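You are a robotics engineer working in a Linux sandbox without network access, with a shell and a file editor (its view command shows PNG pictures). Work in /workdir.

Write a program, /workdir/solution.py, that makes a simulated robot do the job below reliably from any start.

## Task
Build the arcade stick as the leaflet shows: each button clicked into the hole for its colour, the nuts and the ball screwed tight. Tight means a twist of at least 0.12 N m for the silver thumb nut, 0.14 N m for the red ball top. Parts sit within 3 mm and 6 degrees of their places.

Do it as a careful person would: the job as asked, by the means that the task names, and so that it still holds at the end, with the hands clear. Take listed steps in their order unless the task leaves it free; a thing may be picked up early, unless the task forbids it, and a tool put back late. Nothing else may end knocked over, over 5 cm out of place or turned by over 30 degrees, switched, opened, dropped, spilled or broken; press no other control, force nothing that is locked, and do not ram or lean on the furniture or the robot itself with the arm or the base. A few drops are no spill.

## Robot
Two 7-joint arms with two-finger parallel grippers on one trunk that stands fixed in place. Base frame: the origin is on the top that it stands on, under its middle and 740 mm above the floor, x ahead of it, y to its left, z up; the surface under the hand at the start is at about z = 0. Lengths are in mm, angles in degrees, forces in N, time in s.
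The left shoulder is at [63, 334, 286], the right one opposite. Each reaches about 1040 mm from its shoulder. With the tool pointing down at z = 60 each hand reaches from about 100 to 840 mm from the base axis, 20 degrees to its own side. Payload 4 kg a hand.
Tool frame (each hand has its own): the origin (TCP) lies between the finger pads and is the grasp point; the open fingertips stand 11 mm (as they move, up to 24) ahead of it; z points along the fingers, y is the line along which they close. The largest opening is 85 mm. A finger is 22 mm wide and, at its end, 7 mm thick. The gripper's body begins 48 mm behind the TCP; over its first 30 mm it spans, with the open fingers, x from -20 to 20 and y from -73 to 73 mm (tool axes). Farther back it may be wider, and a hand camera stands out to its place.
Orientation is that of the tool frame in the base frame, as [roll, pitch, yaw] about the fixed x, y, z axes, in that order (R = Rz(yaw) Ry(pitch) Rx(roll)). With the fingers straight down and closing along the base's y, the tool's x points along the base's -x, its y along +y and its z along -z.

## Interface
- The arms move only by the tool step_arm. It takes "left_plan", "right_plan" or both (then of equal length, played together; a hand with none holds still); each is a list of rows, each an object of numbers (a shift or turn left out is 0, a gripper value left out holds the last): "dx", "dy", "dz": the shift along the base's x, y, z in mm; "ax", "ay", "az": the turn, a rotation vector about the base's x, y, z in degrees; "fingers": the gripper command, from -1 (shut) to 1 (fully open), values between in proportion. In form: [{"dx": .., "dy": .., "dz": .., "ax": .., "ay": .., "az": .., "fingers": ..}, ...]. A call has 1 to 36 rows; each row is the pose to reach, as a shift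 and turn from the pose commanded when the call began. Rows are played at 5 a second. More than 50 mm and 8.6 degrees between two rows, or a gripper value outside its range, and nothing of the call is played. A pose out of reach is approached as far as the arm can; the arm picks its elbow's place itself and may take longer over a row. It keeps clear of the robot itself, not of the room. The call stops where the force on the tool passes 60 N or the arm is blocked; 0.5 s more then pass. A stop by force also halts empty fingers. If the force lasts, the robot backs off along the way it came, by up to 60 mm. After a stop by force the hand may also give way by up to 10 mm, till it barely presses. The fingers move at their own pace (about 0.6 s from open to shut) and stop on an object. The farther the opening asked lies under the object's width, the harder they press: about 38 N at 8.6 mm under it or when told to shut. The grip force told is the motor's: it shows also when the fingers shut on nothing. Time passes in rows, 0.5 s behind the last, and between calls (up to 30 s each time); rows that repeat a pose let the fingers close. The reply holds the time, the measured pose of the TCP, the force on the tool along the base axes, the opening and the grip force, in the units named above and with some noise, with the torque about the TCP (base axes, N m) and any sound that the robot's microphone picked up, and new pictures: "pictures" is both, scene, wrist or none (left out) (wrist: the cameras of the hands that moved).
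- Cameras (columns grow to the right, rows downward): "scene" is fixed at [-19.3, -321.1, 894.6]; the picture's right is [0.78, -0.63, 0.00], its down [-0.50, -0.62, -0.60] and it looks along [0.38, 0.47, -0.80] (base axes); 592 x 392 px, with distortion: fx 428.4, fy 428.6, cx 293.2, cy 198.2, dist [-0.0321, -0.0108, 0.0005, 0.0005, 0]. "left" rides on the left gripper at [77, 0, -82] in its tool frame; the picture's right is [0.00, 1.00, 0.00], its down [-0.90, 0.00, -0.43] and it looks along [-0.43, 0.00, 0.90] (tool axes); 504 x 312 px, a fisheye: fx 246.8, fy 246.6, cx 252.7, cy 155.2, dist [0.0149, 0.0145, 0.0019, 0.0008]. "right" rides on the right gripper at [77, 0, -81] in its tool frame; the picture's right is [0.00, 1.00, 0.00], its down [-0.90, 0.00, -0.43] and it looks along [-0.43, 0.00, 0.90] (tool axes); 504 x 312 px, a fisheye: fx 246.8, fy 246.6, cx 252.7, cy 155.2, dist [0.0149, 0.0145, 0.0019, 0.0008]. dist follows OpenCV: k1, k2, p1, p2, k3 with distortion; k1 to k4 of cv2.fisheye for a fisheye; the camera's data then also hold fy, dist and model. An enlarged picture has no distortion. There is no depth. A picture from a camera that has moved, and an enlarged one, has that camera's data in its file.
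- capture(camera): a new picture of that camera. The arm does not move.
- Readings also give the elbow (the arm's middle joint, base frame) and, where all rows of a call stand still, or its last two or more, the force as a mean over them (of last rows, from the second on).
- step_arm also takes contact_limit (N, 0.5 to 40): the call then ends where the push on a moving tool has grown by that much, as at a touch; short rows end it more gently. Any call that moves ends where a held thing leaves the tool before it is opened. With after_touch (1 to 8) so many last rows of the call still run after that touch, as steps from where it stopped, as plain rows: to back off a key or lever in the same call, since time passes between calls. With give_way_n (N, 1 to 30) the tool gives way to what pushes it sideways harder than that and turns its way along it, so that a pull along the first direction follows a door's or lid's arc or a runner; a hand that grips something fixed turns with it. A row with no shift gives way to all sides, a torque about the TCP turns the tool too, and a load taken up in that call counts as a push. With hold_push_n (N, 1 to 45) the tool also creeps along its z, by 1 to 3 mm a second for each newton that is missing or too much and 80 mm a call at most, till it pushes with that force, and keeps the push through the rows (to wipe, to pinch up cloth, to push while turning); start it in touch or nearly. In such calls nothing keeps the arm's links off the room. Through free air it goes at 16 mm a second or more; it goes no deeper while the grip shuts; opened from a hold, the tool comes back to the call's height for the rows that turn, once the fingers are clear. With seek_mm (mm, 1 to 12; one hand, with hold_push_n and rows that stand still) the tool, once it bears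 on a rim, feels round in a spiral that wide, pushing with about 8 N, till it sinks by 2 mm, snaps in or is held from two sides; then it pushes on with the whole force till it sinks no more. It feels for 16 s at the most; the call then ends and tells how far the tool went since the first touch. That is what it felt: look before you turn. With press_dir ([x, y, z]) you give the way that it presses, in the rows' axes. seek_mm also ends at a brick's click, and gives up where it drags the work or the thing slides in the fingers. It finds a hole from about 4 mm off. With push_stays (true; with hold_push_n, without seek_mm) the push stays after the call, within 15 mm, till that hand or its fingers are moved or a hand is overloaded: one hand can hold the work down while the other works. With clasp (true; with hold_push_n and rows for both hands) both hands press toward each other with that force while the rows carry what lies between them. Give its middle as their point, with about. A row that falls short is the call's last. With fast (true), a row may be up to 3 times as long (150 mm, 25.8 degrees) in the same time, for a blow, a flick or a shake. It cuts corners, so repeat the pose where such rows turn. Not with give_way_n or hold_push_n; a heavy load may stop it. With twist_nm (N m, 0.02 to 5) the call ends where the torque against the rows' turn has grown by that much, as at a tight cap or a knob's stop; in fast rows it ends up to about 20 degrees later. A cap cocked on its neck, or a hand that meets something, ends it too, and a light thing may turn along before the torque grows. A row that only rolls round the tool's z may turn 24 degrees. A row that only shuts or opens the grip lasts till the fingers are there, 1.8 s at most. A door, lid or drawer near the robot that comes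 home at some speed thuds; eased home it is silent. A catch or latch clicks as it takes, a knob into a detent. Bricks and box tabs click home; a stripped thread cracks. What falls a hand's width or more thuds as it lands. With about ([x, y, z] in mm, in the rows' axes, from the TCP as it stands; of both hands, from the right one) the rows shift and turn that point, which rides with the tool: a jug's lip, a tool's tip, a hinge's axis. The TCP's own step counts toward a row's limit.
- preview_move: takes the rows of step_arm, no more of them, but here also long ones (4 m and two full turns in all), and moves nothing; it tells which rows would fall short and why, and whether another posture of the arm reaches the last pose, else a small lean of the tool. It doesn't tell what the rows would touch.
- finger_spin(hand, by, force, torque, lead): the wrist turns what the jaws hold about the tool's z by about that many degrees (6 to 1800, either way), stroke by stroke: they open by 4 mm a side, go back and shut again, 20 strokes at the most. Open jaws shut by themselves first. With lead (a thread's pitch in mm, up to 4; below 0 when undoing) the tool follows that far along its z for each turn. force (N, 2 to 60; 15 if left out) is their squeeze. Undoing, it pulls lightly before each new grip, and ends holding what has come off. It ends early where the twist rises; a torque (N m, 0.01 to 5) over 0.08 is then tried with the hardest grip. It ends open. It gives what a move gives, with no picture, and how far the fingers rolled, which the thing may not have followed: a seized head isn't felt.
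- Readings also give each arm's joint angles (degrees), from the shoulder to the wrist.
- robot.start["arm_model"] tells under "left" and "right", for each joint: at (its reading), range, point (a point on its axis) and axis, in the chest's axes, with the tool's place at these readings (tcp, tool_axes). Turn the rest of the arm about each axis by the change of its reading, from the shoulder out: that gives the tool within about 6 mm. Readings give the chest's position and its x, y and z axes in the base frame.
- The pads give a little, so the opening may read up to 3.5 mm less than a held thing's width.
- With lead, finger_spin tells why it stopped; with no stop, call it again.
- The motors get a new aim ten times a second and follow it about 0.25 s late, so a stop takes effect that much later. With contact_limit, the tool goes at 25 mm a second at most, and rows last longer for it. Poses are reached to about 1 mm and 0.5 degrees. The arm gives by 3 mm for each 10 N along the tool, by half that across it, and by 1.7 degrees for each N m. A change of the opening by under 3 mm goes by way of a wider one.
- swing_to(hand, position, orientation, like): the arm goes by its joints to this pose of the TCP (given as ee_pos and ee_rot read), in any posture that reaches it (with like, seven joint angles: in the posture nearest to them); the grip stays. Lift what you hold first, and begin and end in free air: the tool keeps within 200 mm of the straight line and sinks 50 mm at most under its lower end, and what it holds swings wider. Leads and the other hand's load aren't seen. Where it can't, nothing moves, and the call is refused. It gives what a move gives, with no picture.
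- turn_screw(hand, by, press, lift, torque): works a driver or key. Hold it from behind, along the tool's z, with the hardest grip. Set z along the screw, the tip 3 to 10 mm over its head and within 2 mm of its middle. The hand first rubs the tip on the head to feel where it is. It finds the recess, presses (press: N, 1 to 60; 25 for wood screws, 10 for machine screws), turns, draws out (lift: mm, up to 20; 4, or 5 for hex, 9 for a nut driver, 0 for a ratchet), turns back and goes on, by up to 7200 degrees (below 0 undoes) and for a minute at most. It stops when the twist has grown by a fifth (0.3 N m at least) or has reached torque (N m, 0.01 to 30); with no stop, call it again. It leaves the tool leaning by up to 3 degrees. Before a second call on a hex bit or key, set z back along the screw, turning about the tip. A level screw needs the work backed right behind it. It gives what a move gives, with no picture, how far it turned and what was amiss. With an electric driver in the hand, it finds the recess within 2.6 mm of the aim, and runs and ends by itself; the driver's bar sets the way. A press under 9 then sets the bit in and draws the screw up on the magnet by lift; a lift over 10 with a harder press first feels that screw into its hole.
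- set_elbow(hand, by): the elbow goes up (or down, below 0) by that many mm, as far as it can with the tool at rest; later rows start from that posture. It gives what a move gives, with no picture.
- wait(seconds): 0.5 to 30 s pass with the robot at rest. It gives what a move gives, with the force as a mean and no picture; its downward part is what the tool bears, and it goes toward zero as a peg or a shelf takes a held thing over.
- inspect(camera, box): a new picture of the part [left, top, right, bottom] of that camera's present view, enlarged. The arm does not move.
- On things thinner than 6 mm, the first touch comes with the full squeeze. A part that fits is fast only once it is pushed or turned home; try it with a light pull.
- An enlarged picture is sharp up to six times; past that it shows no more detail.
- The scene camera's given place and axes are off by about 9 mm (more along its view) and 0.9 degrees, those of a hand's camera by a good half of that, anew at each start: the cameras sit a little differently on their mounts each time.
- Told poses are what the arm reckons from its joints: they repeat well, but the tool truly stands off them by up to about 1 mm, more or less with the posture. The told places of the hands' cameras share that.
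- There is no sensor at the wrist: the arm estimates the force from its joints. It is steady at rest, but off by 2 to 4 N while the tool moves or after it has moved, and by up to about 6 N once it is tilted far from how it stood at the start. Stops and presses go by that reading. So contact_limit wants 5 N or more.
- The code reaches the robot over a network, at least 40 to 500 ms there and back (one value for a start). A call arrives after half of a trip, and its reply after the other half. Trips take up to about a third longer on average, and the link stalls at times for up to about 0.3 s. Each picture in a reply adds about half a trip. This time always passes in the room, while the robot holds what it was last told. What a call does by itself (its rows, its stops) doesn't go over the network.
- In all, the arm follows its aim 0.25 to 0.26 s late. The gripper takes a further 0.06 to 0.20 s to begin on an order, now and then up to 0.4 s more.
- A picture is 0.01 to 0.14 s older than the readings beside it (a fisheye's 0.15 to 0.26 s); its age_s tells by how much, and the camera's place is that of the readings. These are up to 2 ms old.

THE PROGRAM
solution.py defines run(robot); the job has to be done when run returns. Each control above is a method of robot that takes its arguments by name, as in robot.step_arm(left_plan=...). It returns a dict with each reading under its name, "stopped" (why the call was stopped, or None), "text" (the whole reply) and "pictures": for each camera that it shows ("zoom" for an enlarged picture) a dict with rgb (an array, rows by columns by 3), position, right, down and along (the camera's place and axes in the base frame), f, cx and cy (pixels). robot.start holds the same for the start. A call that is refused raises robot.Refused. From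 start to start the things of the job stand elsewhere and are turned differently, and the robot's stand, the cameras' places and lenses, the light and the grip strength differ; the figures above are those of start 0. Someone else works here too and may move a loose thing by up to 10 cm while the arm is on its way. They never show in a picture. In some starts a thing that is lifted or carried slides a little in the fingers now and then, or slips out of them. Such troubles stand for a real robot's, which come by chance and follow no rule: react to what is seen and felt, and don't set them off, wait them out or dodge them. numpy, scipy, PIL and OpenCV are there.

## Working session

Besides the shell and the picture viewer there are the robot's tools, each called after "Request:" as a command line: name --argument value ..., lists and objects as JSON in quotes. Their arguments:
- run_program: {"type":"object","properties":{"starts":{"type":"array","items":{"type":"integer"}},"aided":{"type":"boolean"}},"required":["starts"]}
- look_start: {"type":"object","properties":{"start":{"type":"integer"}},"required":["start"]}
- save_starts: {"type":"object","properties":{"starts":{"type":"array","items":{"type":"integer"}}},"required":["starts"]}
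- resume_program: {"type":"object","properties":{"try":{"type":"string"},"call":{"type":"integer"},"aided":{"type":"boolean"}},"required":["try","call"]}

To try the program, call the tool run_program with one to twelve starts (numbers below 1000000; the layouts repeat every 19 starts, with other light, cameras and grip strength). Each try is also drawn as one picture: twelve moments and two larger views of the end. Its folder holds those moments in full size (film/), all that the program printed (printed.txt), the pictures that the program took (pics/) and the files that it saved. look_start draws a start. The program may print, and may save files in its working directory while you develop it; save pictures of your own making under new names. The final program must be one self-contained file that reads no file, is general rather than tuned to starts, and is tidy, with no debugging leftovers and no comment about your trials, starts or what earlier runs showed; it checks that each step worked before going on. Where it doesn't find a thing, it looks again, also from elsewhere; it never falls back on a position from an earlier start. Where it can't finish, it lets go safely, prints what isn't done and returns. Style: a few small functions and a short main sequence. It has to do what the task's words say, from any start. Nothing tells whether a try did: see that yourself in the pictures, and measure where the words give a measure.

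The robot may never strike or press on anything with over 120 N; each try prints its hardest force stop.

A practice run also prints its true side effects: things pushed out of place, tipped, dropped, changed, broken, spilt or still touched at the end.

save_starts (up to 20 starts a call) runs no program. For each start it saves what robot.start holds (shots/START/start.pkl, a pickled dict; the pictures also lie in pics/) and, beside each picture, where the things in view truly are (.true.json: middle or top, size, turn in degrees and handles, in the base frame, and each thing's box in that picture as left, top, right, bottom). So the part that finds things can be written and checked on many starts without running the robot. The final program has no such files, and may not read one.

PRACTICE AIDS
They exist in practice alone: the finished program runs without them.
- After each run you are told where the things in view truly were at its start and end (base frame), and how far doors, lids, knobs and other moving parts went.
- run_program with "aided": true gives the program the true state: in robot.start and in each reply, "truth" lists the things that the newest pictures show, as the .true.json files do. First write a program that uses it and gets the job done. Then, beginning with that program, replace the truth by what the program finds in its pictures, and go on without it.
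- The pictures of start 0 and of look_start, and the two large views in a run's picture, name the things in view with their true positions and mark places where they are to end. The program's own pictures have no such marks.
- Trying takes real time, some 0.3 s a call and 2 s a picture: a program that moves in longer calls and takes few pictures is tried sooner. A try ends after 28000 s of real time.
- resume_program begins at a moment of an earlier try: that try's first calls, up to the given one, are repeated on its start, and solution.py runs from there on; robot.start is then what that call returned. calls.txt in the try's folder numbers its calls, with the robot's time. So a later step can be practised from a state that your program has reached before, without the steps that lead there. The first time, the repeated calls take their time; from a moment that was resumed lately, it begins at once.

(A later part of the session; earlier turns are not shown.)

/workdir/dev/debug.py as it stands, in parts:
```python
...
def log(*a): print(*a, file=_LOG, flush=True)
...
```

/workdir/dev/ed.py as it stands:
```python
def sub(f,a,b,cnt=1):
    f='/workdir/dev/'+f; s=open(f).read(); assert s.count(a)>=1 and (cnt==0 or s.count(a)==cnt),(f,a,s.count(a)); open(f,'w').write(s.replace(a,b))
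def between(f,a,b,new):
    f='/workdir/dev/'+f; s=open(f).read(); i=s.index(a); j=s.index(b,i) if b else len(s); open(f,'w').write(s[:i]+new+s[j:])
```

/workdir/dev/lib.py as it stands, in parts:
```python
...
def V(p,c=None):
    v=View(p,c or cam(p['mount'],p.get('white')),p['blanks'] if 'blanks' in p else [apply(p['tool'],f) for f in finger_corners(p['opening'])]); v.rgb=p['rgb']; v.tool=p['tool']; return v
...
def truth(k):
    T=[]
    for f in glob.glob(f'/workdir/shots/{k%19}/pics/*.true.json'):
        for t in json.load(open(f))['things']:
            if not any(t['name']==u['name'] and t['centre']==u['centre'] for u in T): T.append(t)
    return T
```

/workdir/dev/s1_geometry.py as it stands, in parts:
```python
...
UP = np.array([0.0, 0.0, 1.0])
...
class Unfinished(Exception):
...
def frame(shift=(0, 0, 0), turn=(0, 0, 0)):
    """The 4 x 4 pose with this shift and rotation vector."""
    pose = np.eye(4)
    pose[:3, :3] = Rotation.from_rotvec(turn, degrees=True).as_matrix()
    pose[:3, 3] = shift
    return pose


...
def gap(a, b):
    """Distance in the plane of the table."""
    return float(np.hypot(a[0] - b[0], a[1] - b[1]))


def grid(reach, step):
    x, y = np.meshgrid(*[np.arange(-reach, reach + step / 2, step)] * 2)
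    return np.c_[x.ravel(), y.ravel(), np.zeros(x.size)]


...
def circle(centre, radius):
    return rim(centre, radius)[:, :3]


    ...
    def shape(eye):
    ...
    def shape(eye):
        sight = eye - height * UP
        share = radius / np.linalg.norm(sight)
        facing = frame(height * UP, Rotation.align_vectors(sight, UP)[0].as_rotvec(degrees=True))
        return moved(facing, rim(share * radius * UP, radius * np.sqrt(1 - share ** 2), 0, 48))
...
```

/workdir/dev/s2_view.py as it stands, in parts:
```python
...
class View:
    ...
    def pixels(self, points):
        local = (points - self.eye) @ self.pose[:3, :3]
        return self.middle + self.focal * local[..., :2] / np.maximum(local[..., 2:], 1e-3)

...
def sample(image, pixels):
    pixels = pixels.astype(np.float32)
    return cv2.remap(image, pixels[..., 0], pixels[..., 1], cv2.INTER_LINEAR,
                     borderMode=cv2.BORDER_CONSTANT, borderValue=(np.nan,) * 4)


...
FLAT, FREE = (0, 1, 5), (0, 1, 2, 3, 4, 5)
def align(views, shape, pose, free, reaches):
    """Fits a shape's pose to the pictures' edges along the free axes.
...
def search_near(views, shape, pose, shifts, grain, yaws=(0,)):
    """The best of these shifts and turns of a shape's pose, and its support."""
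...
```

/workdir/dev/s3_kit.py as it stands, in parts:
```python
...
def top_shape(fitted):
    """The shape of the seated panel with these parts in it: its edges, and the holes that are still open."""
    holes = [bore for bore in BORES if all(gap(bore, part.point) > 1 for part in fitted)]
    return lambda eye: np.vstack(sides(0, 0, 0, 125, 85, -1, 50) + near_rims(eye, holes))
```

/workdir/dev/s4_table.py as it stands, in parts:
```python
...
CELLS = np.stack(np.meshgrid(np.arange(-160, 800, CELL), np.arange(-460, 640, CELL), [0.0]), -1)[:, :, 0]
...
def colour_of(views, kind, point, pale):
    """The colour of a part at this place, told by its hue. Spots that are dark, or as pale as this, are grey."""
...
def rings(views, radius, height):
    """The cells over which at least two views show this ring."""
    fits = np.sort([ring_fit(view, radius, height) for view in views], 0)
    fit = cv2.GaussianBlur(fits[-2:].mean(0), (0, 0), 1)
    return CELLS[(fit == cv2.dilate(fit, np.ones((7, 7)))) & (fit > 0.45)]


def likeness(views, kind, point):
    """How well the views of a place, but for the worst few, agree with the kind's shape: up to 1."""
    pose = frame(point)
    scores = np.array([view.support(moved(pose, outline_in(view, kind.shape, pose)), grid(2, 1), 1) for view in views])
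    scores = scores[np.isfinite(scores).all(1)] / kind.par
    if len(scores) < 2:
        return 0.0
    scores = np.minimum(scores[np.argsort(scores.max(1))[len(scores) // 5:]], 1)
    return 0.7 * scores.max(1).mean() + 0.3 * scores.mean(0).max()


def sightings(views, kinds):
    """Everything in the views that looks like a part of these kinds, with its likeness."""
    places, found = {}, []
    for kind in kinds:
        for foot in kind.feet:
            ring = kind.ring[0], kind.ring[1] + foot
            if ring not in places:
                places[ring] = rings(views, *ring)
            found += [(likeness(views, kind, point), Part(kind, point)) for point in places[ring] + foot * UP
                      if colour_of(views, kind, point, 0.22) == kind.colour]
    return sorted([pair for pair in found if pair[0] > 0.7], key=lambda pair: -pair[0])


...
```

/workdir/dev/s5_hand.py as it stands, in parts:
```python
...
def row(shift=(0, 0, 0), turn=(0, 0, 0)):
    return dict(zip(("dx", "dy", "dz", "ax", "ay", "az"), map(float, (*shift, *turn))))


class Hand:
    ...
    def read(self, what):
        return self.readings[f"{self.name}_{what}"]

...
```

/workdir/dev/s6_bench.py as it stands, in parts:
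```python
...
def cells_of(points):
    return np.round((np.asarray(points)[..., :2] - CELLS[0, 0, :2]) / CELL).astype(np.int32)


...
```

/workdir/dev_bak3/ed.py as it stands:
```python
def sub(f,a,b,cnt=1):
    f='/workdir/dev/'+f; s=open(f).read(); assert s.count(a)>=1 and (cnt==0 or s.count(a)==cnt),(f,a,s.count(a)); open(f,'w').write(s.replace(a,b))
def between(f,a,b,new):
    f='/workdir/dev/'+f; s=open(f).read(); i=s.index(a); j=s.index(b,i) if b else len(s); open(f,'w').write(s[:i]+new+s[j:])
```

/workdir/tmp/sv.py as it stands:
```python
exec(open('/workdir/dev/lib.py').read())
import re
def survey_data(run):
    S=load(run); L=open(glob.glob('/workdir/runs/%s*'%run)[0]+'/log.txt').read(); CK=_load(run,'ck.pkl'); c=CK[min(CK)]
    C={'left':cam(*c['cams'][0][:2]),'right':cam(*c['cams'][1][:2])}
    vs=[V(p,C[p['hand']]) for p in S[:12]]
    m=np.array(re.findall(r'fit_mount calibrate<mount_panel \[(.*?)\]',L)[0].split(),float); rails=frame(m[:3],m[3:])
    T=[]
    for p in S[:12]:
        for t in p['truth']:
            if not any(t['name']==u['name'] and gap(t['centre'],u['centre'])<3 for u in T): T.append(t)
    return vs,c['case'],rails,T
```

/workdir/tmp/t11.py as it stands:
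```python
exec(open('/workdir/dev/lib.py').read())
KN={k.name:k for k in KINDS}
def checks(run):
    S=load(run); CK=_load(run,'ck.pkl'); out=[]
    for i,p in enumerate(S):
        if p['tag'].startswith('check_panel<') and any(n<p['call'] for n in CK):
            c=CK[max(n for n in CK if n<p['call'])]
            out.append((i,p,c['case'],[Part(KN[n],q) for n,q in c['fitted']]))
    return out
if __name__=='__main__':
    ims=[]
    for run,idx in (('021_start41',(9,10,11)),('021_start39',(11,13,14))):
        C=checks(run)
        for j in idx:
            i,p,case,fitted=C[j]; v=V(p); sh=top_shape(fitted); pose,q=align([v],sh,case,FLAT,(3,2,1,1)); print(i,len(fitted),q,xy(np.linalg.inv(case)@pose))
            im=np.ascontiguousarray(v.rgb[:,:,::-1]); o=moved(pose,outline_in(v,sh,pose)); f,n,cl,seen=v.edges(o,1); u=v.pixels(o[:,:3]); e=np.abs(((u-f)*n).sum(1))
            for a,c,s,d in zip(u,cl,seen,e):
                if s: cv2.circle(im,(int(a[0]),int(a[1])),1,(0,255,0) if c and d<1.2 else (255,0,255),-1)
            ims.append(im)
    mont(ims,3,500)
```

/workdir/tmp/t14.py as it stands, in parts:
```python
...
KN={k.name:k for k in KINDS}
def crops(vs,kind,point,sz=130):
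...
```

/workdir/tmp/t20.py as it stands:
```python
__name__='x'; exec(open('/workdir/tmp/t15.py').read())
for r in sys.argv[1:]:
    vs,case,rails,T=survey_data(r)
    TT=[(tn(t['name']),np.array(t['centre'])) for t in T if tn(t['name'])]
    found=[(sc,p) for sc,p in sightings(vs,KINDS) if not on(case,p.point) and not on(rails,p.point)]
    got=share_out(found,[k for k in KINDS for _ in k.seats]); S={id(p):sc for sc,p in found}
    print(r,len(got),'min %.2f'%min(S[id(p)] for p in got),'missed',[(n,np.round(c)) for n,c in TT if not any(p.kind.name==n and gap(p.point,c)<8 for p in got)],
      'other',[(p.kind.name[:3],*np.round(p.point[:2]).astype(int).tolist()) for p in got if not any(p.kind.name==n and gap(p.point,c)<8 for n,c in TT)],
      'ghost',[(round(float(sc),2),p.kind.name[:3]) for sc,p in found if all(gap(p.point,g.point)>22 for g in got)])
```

View /workdir/tmp/a.png

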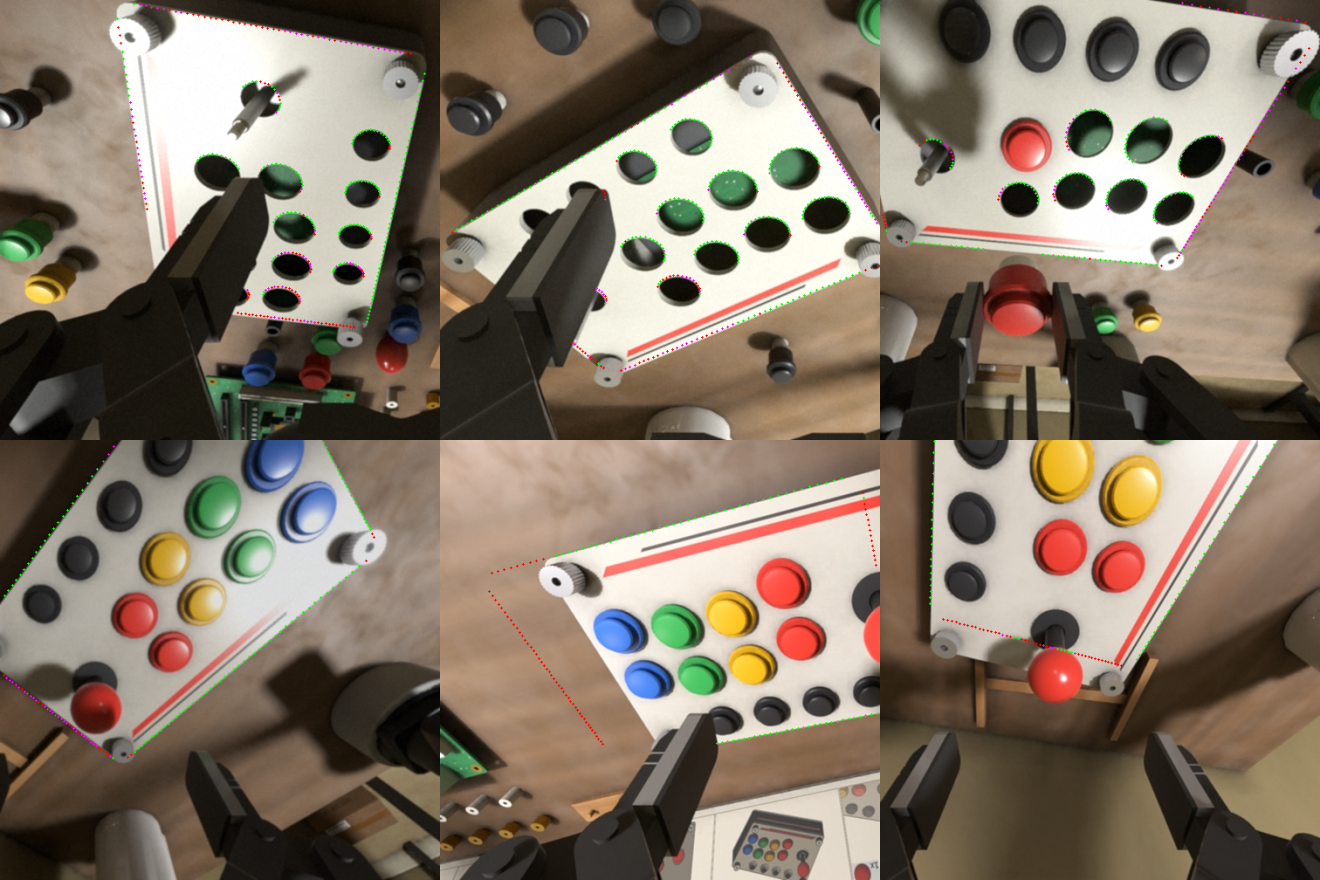

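```bash
cd /workdir; cat > tmp/low.py <<'E'
import re,sys,glob
for r in sys.argv[1:]:
    L=open(glob.glob('/workdir/runs/%s*'%r)[0]+'/log.txt').read().split('\n'); out=[]; n=0; h=''
    for l in L:
        m=re.match(r'#\d+ descend<lower\S* ([lr])',l)
        if m: n=0; h=m[1]
        if re.match(r'#\d+ press<lower',l): n+=1
        m=re.match(r'\s+lower \S+ (.*?) (True|False) off \[(.*?)\]',l)
        if m:
            o=[float(x) for x in m[3].split()]
            if n or m[2]=='False' or m[1][:3] in('thu','bal'): out.append('%s%s%s%s'%(h,m[1][:3],'' if m[2]=='True' else '!', '%d(%.0f,%.0f,%.0f)'%(n,*o) if n else ':%.0f'%o[2]))
    print(r[-2:],' '.join(out))
E
python3 tmp/low.py 022_start{57,61,62,66,67,68,69,71,72,73,74,75}; grep -h "fit_mount" runs/022_start{57,61,62,66,69,74,75}/log.txt | sed -E 's/.*q/q/; s/ +/ /g'; for s in 57 61 62 66 67 68 69 71 72 73 74 75; do echo $s $(grep -E "search_near is_seated" runs/022_start$s/log.txt | sed -E 's/.* s([0-9.]+)/\1/' | tr '\n' ' '); done
```

```text
57 rthu1(0,-1,-1) rthu:-1 rthu:-0 lthu2(-0,3,-6)
61 rthu2(-3,-2,-1) rthu:0 rthu2(1,1,0) lthu:-0 ryel1(0,-1,-3) rsle2(-2,-0,0) rdus2(-2,-2,-1) rbal2(-1,-2,-0)
62 rthu1(-0,-1,0) lthu2(-3,-0,-2) lthu:0 lthu2(-2,2,-1)
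66 rthu:-0 rthu1(-1,-0,-0) rthu:0 rthu1(-0,0,0) lsle2(-2,1,-0) ldus2(-1,2,-1) lbal:0
67 rthu:-0 rthu1(-0,2,-0) lthu:-0 lthu:-0 ryel1(-0,-1,-3) rdus2(2,2,-2) rbal:-0
68 rthu1(-1,0,0) rthu2(-2,-1,-1) rthu:-0 rthu1(-1,0,-0) rbla1(-0,-0,-3) rsle2(-3,-3,0) rdus2(-2,-1,-0) rbal:1
69 rthu2(-4,0,-0) rthu3(-13,-7,-6)
71 rthu2(0,2,-2) rthu1(-0,1,0) rthu:-0 rthu:-0 lblu1(0,0,-0) rdus2(-1,-0,-1) rbal:0
72 rthu3(-2,-0,-0) lthu1(-1,1,-0) lthu2(-3,1,-0) lthu:-1 lbla1(-0,0,-0) lsle2(-2,2,-0) ldus3(-3,3,-1) lbal2(-2,0,1)
73 rthu:0 rthu:0 rthu1(0,1,-0) lthu:-0 rbal:0
74 rthu:0 rthu2(1,-3,-1) rthu2(-2,1,1) lthu:1
75 rthu1(-1,1,-0) rthu2(-2,1,-2) rthu1(-0,1,1) rthu2(-2,1,-0) lbla1(-0,-0,-1) rsle2(-2,-1,0) rdus2(1,-1,-1) rbal2(-2,1,-1)
q0.99 mount [-6.2 -3.1 9.91 0.17 -0.36 0.61]
q0.98 mount [ 5.68 -1.57 2.26 0.1 0.18 0.52]
q1.00 mount [ 2.81 -4.26 2.8 -0.2 0.39 0.11]
q0.85 mount [ 1.94 -3.79 1.77 -0.03 -0.3 -0.33]
q0.99 mount [ 2.69 0.39 -2.5 -0.14 0.59 -0.03]
q0.99 mount [-6.15 2.58 0.72 0.33 -0.84 -0.02]
q1.00 mount [ 0.35 -1.62 4.52 0.06 -0.07 -0.38]
q0.87 mount [ 0.45 -6.47 -7.65 -0.33 -0.19 0.46]
q0.91 mount [-5.61 5.73 -1.96 -0.08 0.08 -0.07]
q0.95 mount [-0.84 0.45 -1.55 -0.08 -0.38 0.63]
q0.97 mount [ 1.51 -5.28 4.69 -0.32 -0.63 -0.25]
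q0.93 mount [ 7.21 -3.55 1.77 -0.19 0.2 -0.6 ]
q0.99 mount [-3.33 4.22 6.43 0.04 -0.58 -0.1 ]
q0.98 mount [0.67 1.33 6.42 0.15 0.49 0.16]
57 0.82 0.83 0.72 0.27 0.72 0.75 0.76 0.68
61 0.83 0.88 0.79 0.80 0.80 0.86 0.78 0.77 0.90 0.91 0.91 0.92 0.92 0.37 0.93 0.94 0.94 0.92 0.92 0.92 0.93 0.76 0.83 0.96 0.63
62 0.84 0.84 0.85 0.84 0.80
66 0.79 0.83 0.82 0.82 0.85 0.80 0.77 0.80 0.88 0.92 0.92 0.93 0.93 0.92 0.94 0.93 0.92 0.92 0.92 0.93 0.81 0.87 0.96 0.96
67 0.74 0.82 0.82 0.82 0.75 0.81 0.71 0.77 0.93 0.91 0.92 0.88 0.92 0.93 0.93 0.94 0.92 0.93 0.92 0.94 0.66 0.82 0.96 0.94
68 0.82 0.87 0.78 0.84 0.86 0.81 0.80 0.80 0.92 0.91 0.92 0.91 0.93 0.93 0.95 0.95 0.92 0.93 0.93 0.94 0.77 0.74 0.95 0.87
69 0.73 0.33 0.31 0.28 0.30 0.28
71 0.83 0.84 0.83 0.85 0.84 0.81 0.72 0.86 0.89 0.92 0.92 0.90 0.93 0.91 0.93 0.93 0.92 0.93 0.92 0.94 0.77 0.85 0.96 0.93
72 0.78 0.83 0.84 0.87 0.70 0.83 0.79 0.78 0.88 0.91 0.89 0.92 0.93 0.91 0.92 0.94 0.93 0.92 0.92 0.92 0.75 0.76 0.97 0.94
73 0.82 0.85 0.82 0.85 0.78 0.82 0.76 0.80 0.91 0.90 0.92 0.92 0.92 0.94 0.94 0.94 0.92 0.92 0.92 0.93 0.75 0.78 0.94 0.97
74 0.81 0.86 0.83 0.86 0.85 0.81 0.74 0.88 0.89 0.91 0.91 0.91 0.94
75 0.80 0.83 0.82 0.82 0.73 0.84 0.76 0.88 0.92 0.91 0.91 0.92 0.94 0.93 0.95 0.95 0.92 0.93 0.92 0.94 0.80 0.78 0.96 0.95
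```

```bash
cd /workdir; cat > tmp/t26.py <<'E'
__name__='x'; exec(open('/workdir/tmp/t14.py').read())
rows=[]
for r,k,p in (('022_start69','thumb nut',(647,-97,0)),('022_start71','thumb nut',(593,-158,0)),('022_start74','thumb nut',(553,-173,0)),('022_start74','red button',(50,-182,0))):
    vs,case,rails,T=survey_data(r); p=np.array(p,float); kind=KN[k]
    c=crops(vs,kind,p)[:6]; c+=[np.zeros((130,130,3),np.uint8)]*(6-len(c)); rows.append(np.hstack(c))
    R=[q for q in rings(vs,*kind.ring) if gap(q,p)<8]; print(r,R,[(round(likeness(vs,kind,q),2),colour_of(vs,kind,q,0.22)) for q in R+[p]])
cnt=sum(np.isfinite(sample(v.image,v.pixels(CELLS+20*UP))[...,0]).astype(int) for v in vs)
im=cv2.applyColorMap(np.uint8(np.clip(cnt*40,0,255)),cv2.COLORMAP_JET)
for k in range(19):
    for t in truth(k):
        if any(w in t['name'] for w in ('nut','arcade button','sleeve','disc','ball')): cv2.circle(im,tuple(cells_of(t['centre']).tolist()),3,(255,255,255),-1)
for c in ((0,0),(63,334),(63,-334)): cv2.circle(im,tuple(cells_of(c).tolist()),20,(0,0,0),2)
im=cv2.resize(np.ascontiguousarray(im[::-1]),None,fx=520/im.shape[0],fy=520/im.shape[0])
cv2.imwrite('/workdir/tmp/a.png',np.hstack([np.vstack(rows),im]))
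E
python3 tmp/t26.py
```

```text
022_start69 [array([647., -97.,   0.])] [(np.float64(0.64), 'grey'), (np.float64(0.64), 'grey')]
022_start71 [array([ 594.5, -158.5,    0. ])] [(np.float64(0.69), 'grey'), (np.float64(0.68), 'grey')]
022_start74 [array([ 554. , -173.5,    0. ])] [(np.float64(0.67), 'grey'), (np.float64(0.69), 'grey')]
022_start74 [array([  48.5, -181. ,    0. ])] [(np.float64(0.7), 'red'), (np.float64(0.67), 'red')]
```

View /workdir/tmp/a.png

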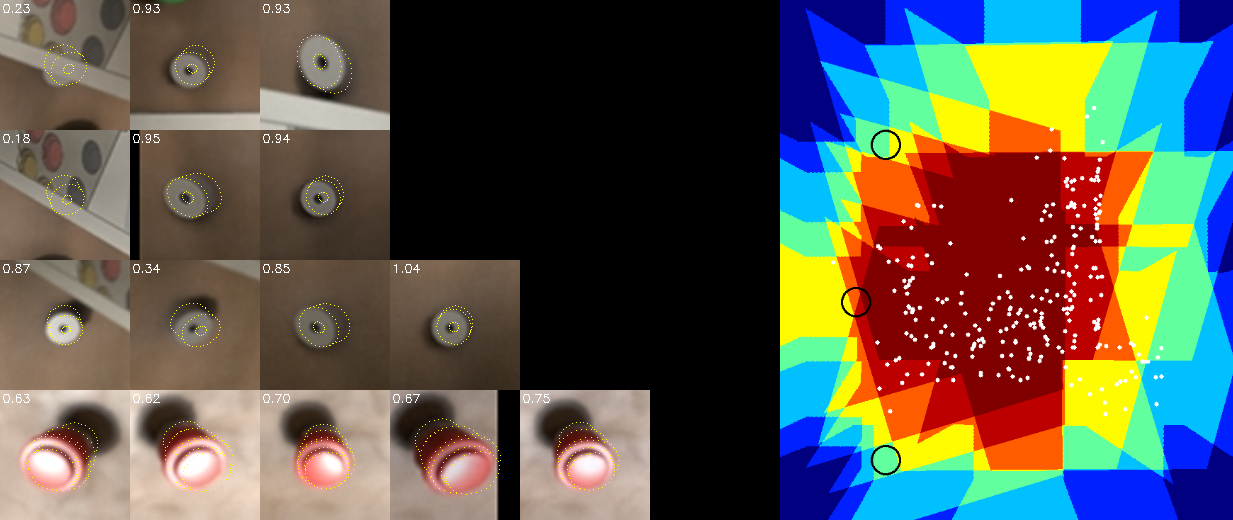

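```bash
cd /workdir; python3 - <<'E'
exec(open('dev/ed.py').read())
sub('s4_table.py','''pose)), grid(2, 1), 1) for view in views])
    scores = scores[np.isfinite''','''pose)), grid(3, 1), 1) for view in views])
    scores = scores[np.isfinite''')
sub('s4_table.py','[len(scores) // 5:]','[len(scores) // 3:]')
sub('s4_table.py','pair[0] > 0.7]','pair[0] > 0.68]')
E
python3 tmp/t20.py 022_start{57,61,62,66,67,68,69,71,72,73,74,75} 021_start{38,39,40,41,44,45,46,48,51} | sed -E 's/other .*ghost/ghost/; s/[(),]//g' | cut -c1-170
cat > tmp/t27.py <<'E'
__name__='x'; exec(open('/workdir/tmp/t11.py').read())
for run in sys.argv[1:]:
    R=[]
    for i,p,case,fitted in checks(run)[::3]:
        v=V(p); sh=top_shape(fitted); row=[]
        for d in ((0,0,0),(9,0,0),(30,0,0),(-40,0,0),(0,10,0),(0,-40,0)):
            pose,q=align([v],sh,case@frame(d),FLAT,(3,2,1,1)); s=search_near([v],sh,pose,grid(0,1),2)[1]
            row.append(s if (d==(0,0,0) or gap(pose[:3,3],case[:3,3])>3) else 0)
        R.append(row)
    R=np.array(R); print(run,'true',np.sort(R[:,0])[:4],'false',np.sort(R[:,1:].max(1))[::-1][:5])
E
python3 tmp/t27.py 022_start{61,66,67,68,72,73}
```

```text
022_start57 19 min 0.84 missed [] ghost [0.83 'bla']
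022_start61 19 min 0.85 missed [] ghost [0.78 'bla']
022_start62 19 min 0.81 missed [] ghost [0.77 'bla']
022_start66 19 min 0.76 missed [] ghost [0.92 'bla' 0.77 'dus' 0.76 'bla' 0.72 'dus' 0.7 'bla' 0.7 'dus' 0.69 'dus']
022_start67 19 min 0.78 missed [] ghost [0.82 'bla' 0.74 'dus']
022_start68 19 min 0.92 missed [] ghost [0.87 'bla' 0.75 'bla']
022_start69 19 min 0.81 missed [] ghost [0.8 'bla']
022_start71 19 min 0.77 missed [] ghost [0.74 'bla' 0.7 'dus' 0.68 'bla']
022_start72 19 min 0.85 missed [] ghost []
022_start73 19 min 0.77 missed [] ghost [0.84 'bla' 0.69 'dus']
022_start74 19 min 0.71 missed [] ghost [0.73 'bla' 0.72 'bla']
022_start75 19 min 0.79 missed [] ghost [0.88 'bla' 0.85 'bla']
021_start38 19 min 0.83 missed [] ghost [0.8 'bla' 0.77 'bla' 0.7 'bal']
021_start39 19 min 0.85 missed [] ghost [0.85 'bla' 0.81 'bla' 0.74 'bla' 0.73 'bla']
021_start40 19 min 0.81 missed [] ghost [0.89 'bla' 0.78 'red' 0.76 'bla']
021_start41 19 min 0.89 missed [] ghost [0.82 'bla' 0.7 'bla']
021_start44 19 min 0.78 missed [] ghost [0.86 'bla' 0.76 'dus' 0.7 'dus' 0.68 'dus']
021_start45 19 min 0.86 missed [] ghost [0.83 'bla' 0.72 'bla' 0.7 'bal']
021_start46 19 min 0.80 missed [] ghost [0.8 'bla']
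021_start48 19 min 0.78 missed [] ghost [0.85 'bla']
021_start51 19 min 0.87 missed [] ghost [0.82 'bla']
022_start61 true [0. 0. 0. 0.] false [0.59 0.58 0.56 0.53 0.52]
022_start66 true [0. 0. 0. 0.] false [0.49 0.39 0.38 0.37 0.36]
022_start67 true [0. 0. 0. 0.] false [0.5  0.5  0.44 0.44 0.44]
022_start68 true [0. 0. 0. 0.] false [0.64 0.61 0.43 0.43 0.37]
022_start72 true [0. 0. 0. 0.] false [0.71 0.58 0.53 0.48 0.44]
022_start73 true [0. 0. 0. 0.] false [0.6  0.58 0.48 0.43 0.42]
```

```bash
cd /workdir; wc -l dev/s[0-9]_*.py; cat dev/s1_geometry.py dev/s2_view.py
```

```text
  133 dev/s1_geometry.py
  168 dev/s2_view.py
  103 dev/s3_kit.py
  116 dev/s4_table.py
  210 dev/s5_hand.py
  141 dev/s6_bench.py
  159 dev/s7_panel.py
  263 dev/s8_parts.py
   55 dev/s9_main.py
 1348 total
"""Builds the arcade stick as its leaflet shows. Lengths are in mm, angles in degrees."""
from collections import namedtuple
from itertools import permutations, product
from types import SimpleNamespace

import cv2
import numpy as np
from scipy.ndimage import gaussian_filter1d
from scipy.optimize import least_squares, linear_sum_assignment
from scipy.spatial.transform import Rotation

UP = np.array([0.0, 0.0, 1.0])


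class Setback(Exception):
    """A step went wrong, and may be tried again."""


class NoWay(Setback):
    """The arm has no way to a pose."""


class Unfinished(Exception):
    """The job cannot be carried on."""


# ---------------------------------------------------------------- geometry

def frame(shift=(0, 0, 0), turn=(0, 0, 0)):
    """The 4 x 4 pose with this shift and rotation vector."""
    pose = np.eye(4)
    pose[:3, :3] = Rotation.from_rotvec(turn, degrees=True).as_matrix()
    pose[:3, 3] = shift
    return pose


def apply(pose, points):
    return np.asarray(points, float) @ pose[:3, :3].T + pose[:3, 3]


def turn_of(pose):
    return Rotation.from_matrix(pose[:3, :3]).as_rotvec(degrees=True)


def bearing(vector):
    return np.degrees(np.arctan2(vector[1], vector[0]))


def towards(angle):
    return np.array([np.cos(np.radians(angle)), np.sin(np.radians(angle)), 0.0])


def wrap(angle):
    return (angle + 180) % 360 - 180


def unit(vectors):
    return vectors / (np.linalg.norm(vectors, axis=-1, keepdims=True) + 1e-9)


def gap(a, b):
    """Distance in the plane of the table."""
    return float(np.hypot(a[0] - b[0], a[1] - b[1]))


def grid(reach, step):
    x, y = np.meshgrid(*[np.arange(-reach, reach + step / 2, step)] * 2)
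    return np.c_[x.ravel(), y.ravel(), np.zeros(x.size)]


def tool_pose(point, heading, lean=0):
    """Fingers down, the hand camera looking towards the heading; a lean takes the wrist back."""
    return frame(point, (0, 0, heading)) @ frame(turn=(0, 180 - lean, 0))


def raised(pose, by):
    return frame(by * UP) @ pose


def heading_of(pose):
    return bearing(pose[:3, 1]) - 90


# An outline has one row for each point: its place, its tangent (the outside lies to
# the right), and +1 or -1 where the outside is known to be the brighter or darker side.

def rim(centre, radius, contrast=0, count=32):
    angles = np.linspace(0, 2 * np.pi, count, endpoint=False)
    out = np.c_[np.cos(angles), np.sin(angles), np.zeros(count)]
    return np.c_[np.add(centre, radius * out), np.cross(UP, out), np.full(count, contrast)]


def circle(centre, radius):
    return rim(centre, radius)[:, :3]


def flanks(eye, x, y, radius, low, high, contrast=0, count=6):
    """The two sides of an upright cylinder as seen from the eye."""
    axis = np.c_[np.full(count, x), np.full(count, y), np.linspace(low, high, count)]
    right = unit(np.cross([x - eye[0], y - eye[1], 0], UP))
    return np.vstack([np.c_[axis + side * radius * right, np.tile(side * UP, (count, 1)),
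                            np.full(count, contrast)] for side in (1, -1)])


def moved(pose, outline):
    return np.c_[apply(pose, outline[:, :3]), outline[:, 3:6] @ pose[:3, :3].T, outline[:, 6]]


def turned_shape(stack, bore=0.0):
    """The shape of a stack of upright cylinders (radius, low, high): its outline as an eye sees it."""
    def shape(eye):
        outline = np.vstack([rim((0, 0, z), radius) for radius, *ends in stack for z in ends]
                            + [flanks(eye, 0, 0, radius, low + 1, high - 1, 0, int(high - low) // 3)
                               for radius, low, high in stack])
        ray = eye - outline[:, :3]
        nearest = -(outline[:, :2] * ray[:, :2]).sum(1) / (ray[:, :2] ** 2).sum(1)
        seen = np.ones(len(outline), bool)
        for radius, low, high in stack:
            first, last = (np.maximum((z - outline[:, 2]) / ray[:, 2], 0) for z in (low, high))
            passes = outline[:, :2] + np.clip(nearest, first, last)[:, None] * ray[:, :2]
            seen &= (last == first) | (np.linalg.norm(passes, axis=1) > radius - 0.1)
        return np.vstack([outline[seen], rim((0, 0, stack[-1][2]), bore, -1, 16 if bore else 0)])
    return shape


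def ball_shape(radius, height):
    def shape(eye):
        sight = eye - height * UP
        share = radius / np.linalg.norm(sight)
        facing = frame(height * UP, Rotation.align_vectors(sight, UP)[0].as_rotvec(degrees=True))
        return moved(facing, rim(share * radius * UP, radius * np.sqrt(1 - share ** 2), 0, 48))
    return shape


# ---------------------------------------------------------------- pictures

class View:
    """An enlarged picture with the fingers and their load blanked out.

    The camera holds what is known of it: how it sits on its mount, and the colour it gives to white.
    """

    def __init__(self, picture, camera, blanks):
        self.camera, self.told = camera, frame(picture["position"])
        self.told[:3, :3] = Rotation.from_matrix(np.c_[picture["right"], picture["down"], picture["along"]]).as_matrix()
        self.focal, self.middle = picture["f"], np.array([picture["cx"], picture["cy"]])
        self.image = cv2.GaussianBlur(np.sqrt(picture["rgb"].astype(np.float32) / 255), (0, 0), 0.8)
        self.fields = {}
        for corners in blanks:
            pixels = np.clip(self.pixels(corners), -5000, 5000).astype(np.int32)
            cv2.fillConvexPoly(self.image, cv2.convexHull(pixels), (np.nan,) * 3)

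    @property
    def pose(self):
        return self.told @ self.camera.mount

    @property
    def eye(self):
        return self.pose[:3, 3]

    def pixels(self, points):
        local = (points - self.eye) @ self.pose[:3, :3]
        return self.middle + self.focal * local[..., :2] / np.maximum(local[..., 2:], 1e-3)

    def support(self, outline, shifts, grain):
        """How well the picture's edges follow the outline at each shift (up to 1); NaN out of sight."""
        if len(shifts) > 400:
            return np.concatenate([self.support(outline, some, grain) for some in np.array_split(shifts, 2)])
        distance = np.linalg.norm(outline[:, :3].mean(0) + shifts.mean(0) - self.eye)
        blur = max(1, round(grain * self.focal / distance))
        if blur not in self.fields:
            self.fields[blur] = edge_field(self.image, blur)
        points = shifts[:, None] + outline[:, :3]
        start = self.pixels(points)
        x, y = np.moveaxis(unit(self.pixels(points + outline[:, 3:6]) - start), 2, 0)
        fit = (sample(self.fields[blur], start) * np.dstack([y * y - x * x, -2 * x * y])).sum(2)
        seen = np.isfinite(fit).mean(1)
        return np.where(seen > 0.6, np.nan_to_num(fit).mean(1) / np.maximum(seen, 0.9), np.nan)

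    def edges(self, outline, reach):
        """For each outline point: the best edge within reach, its normal, and whether it is clear."""
        start = self.pixels(outline[:, :3])
        along = unit(self.pixels(outline[:, :3] + 0.1 * outline[:, 3:6]) - start)
        normal = np.c_[-along[:, 1], along[:, 0]]
        span = max(2.5, reach * self.focal / np.linalg.norm(outline[:, :3].mean(0) - self.eye))
        steps = np.arange(-int(2 * span) - 1, int(2 * span) + 2) / 2
        profile = sample(self.image, start[:, None] + steps[:, None] * normal[:, None])
        slope = gaussian_filter1d(profile, 1.0, axis=1, order=1, mode="nearest")
        contrast = outline[:, 6:]
        power = np.where(contrast != 0, contrast * slope.sum(2), np.abs(slope).sum(2))
        seen = np.isfinite(power).all(1)
        power = np.nan_to_num(power)
        best = (power * (1 - 0.5 * (steps / span) ** 2))[:, 1:-1].argmax(1) + 1
        before, peak, after = (power[np.arange(len(best)), best + i] for i in (-1, 0, 1))
        between = np.clip(0.5 * (before - after) / np.minimum(before - 2 * peak + after, -1e-9), -1, 1)
        found = start + (steps[best] + between / 2)[:, None] * normal
        return found, normal, seen & (peak > 0.012) & (np.abs(between) < 1), seen


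def sample(image, pixels):
    pixels = pixels.astype(np.float32)
    return cv2.remap(image, pixels[..., 0], pixels[..., 1], cv2.INTER_LINEAR,
                     borderMode=cv2.BORDER_CONSTANT, borderValue=(np.nan,) * 4)


def edge_field(image, blur):
    """At each pixel the edge's normal, at twice its angle: of length 1 where the edge is clear."""
    image = cv2.GaussianBlur(image, (0, 0), 0.6 * blur)
    dx, dy = (cv2.Sobel(image, cv2.CV_32F, i, 1 - i, scale=blur / 8) for i in (1, 0))
    field = np.dstack([(dx * dx - dy * dy).sum(2), (2 * dx * dy).sum(2)])
    return field / ((dx * dx + dy * dy).sum(2, keepdims=True) + 0.012 ** 2)


def outline_in(view, shape, pose):
    return shape(apply(np.linalg.inv(pose), view.eye))


FLAT, FREE = (0, 1, 5), (0, 1, 2, 3, 4, 5)


def align(views, shape, pose, free, reaches):
    """Fits a shape's pose to the pictures' edges along the free axes.

    Returns the pose and the share of the outline in sight that lies on edges.
    """
    for reach in reaches:
        start, matches, total = pose, [], 0
        for view in views:
            outline = outline_in(view, shape, pose)
            found, normal, clear, seen = view.edges(moved(pose, outline), reach)
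            matches.append((view, outline[clear, :3], found[clear], normal[clear]))
            total += seen.sum()

        def update(change):
            step = np.zeros(6)
            step[list(free)] = change
            return start @ frame(step[:3], step[3:])

        def misses(change):
            trial = update(change)
            return np.concatenate([((view.pixels(apply(trial, points)) - found) * normal).sum(1)
                                   for view, points, found, normal in matches] + [0.05 * change])

        change = least_squares(misses, np.zeros(len(free)), loss="cauchy", f_scale=max(1, reach)).x
        pose, error = update(change), np.abs(misses(change)[:-len(change)])
    near = max(1.2, 0.5 * views[0].focal / np.linalg.norm(pose[:3, 3] - views[0].eye))
    return pose, (error < near).sum() / max(total, 30)


def search_near(views, shape, pose, shifts, grain, yaws=(0,)):
    """The best of these shifts and turns of a shape's pose, and its support."""
    best = (pose, -1.0)
    for yaw in yaws:
        turned = pose @ frame(turn=(0, 0, yaw))
        scores = np.array([view.support(moved(turned, outline_in(view, shape, turned)), shifts, grain)
                           for view in views])
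        score = np.nansum(scores, 0) / np.maximum(np.isfinite(scores).sum(0), 1)
        if score.max() > best[1]:
            best = (frame(shifts[score.argmax()]) @ turned, score.max())
    return best


def search_plate(view, drawing, height):
    """Where the drawing of a flat thing (4 mm a pixel) best matches the picture, and how well."""
    def features(image):
        greenness = image[..., 1] - (image[..., 0] + image[..., 2]) / 2
        return cv2.GaussianBlur(np.dstack([image.mean(2), 4 * greenness]).astype(np.float32), (0, 0), 0.8)

    centre = view.eye + view.pose[:3, 2] * (view.eye[2] - height) / -view.pose[2, 2]
    u, v = np.meshgrid(*[np.arange(-480, 480, 4.0)] * 2)
    picture, pattern, best = features(view.image), features(drawing), (None, -1.0)
    for yaw in range(0, 360, 4):
        plane = frame(centre, (0, 0, yaw))
        flat = sample(picture, view.pixels(apply(plane, np.dstack([u, v, 0 * u]))))
        flat = np.where(np.isnan(flat), np.nanmean(picture, (0, 1)) + 0.01 * np.sin(u, dtype=np.float32)[..., None], flat)
        _, score, _, corner = cv2.minMaxLoc(cv2.matchTemplate(flat, pattern, cv2.TM_CCOEFF_NORMED))
        if score > best[1]:
            x, y = 4 * np.array(corner) + 2 * np.array(drawing.shape[1::-1]) - 482
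            best = (plane @ frame((x, y, 0)), score)
    return best


def fit_mount(views, shape, pose):
    """Finds how a camera sits on its mount from its views of one flat thing. Returns as align does."""
    camera, points = views[0].camera, shape(1000 * UP)[:, :3]
    guesses = [search_near([view], shape, pose, grid(26, 2), 2, range(-6, 7, 2))[0] for view in views]

    def update(change):
        camera.mount = frame(change[:3], change[3:6])
        return pose @ frame((*change[6:8], 0), change[8] * UP)

    def misses(change):
        places = apply(update(change), points)
        return np.concatenate([(view.pixels(places) - pixels).ravel()
                               for view, pixels in zip(views, seen)] + [change[:3], 6 * change[3:6]])

    for free in ((0, 1, 2, 5), FREE):
        seen = [view.pixels(apply(align([view], shape, guess, free, (2, 1, 1))[0], points))
                for view, guess in zip(views, guesses)]
        guesses = [update(least_squares(misses, np.zeros(9)).x)] * len(views)
    return align(views, shape, guesses[0], FLAT, (1, 1))
```

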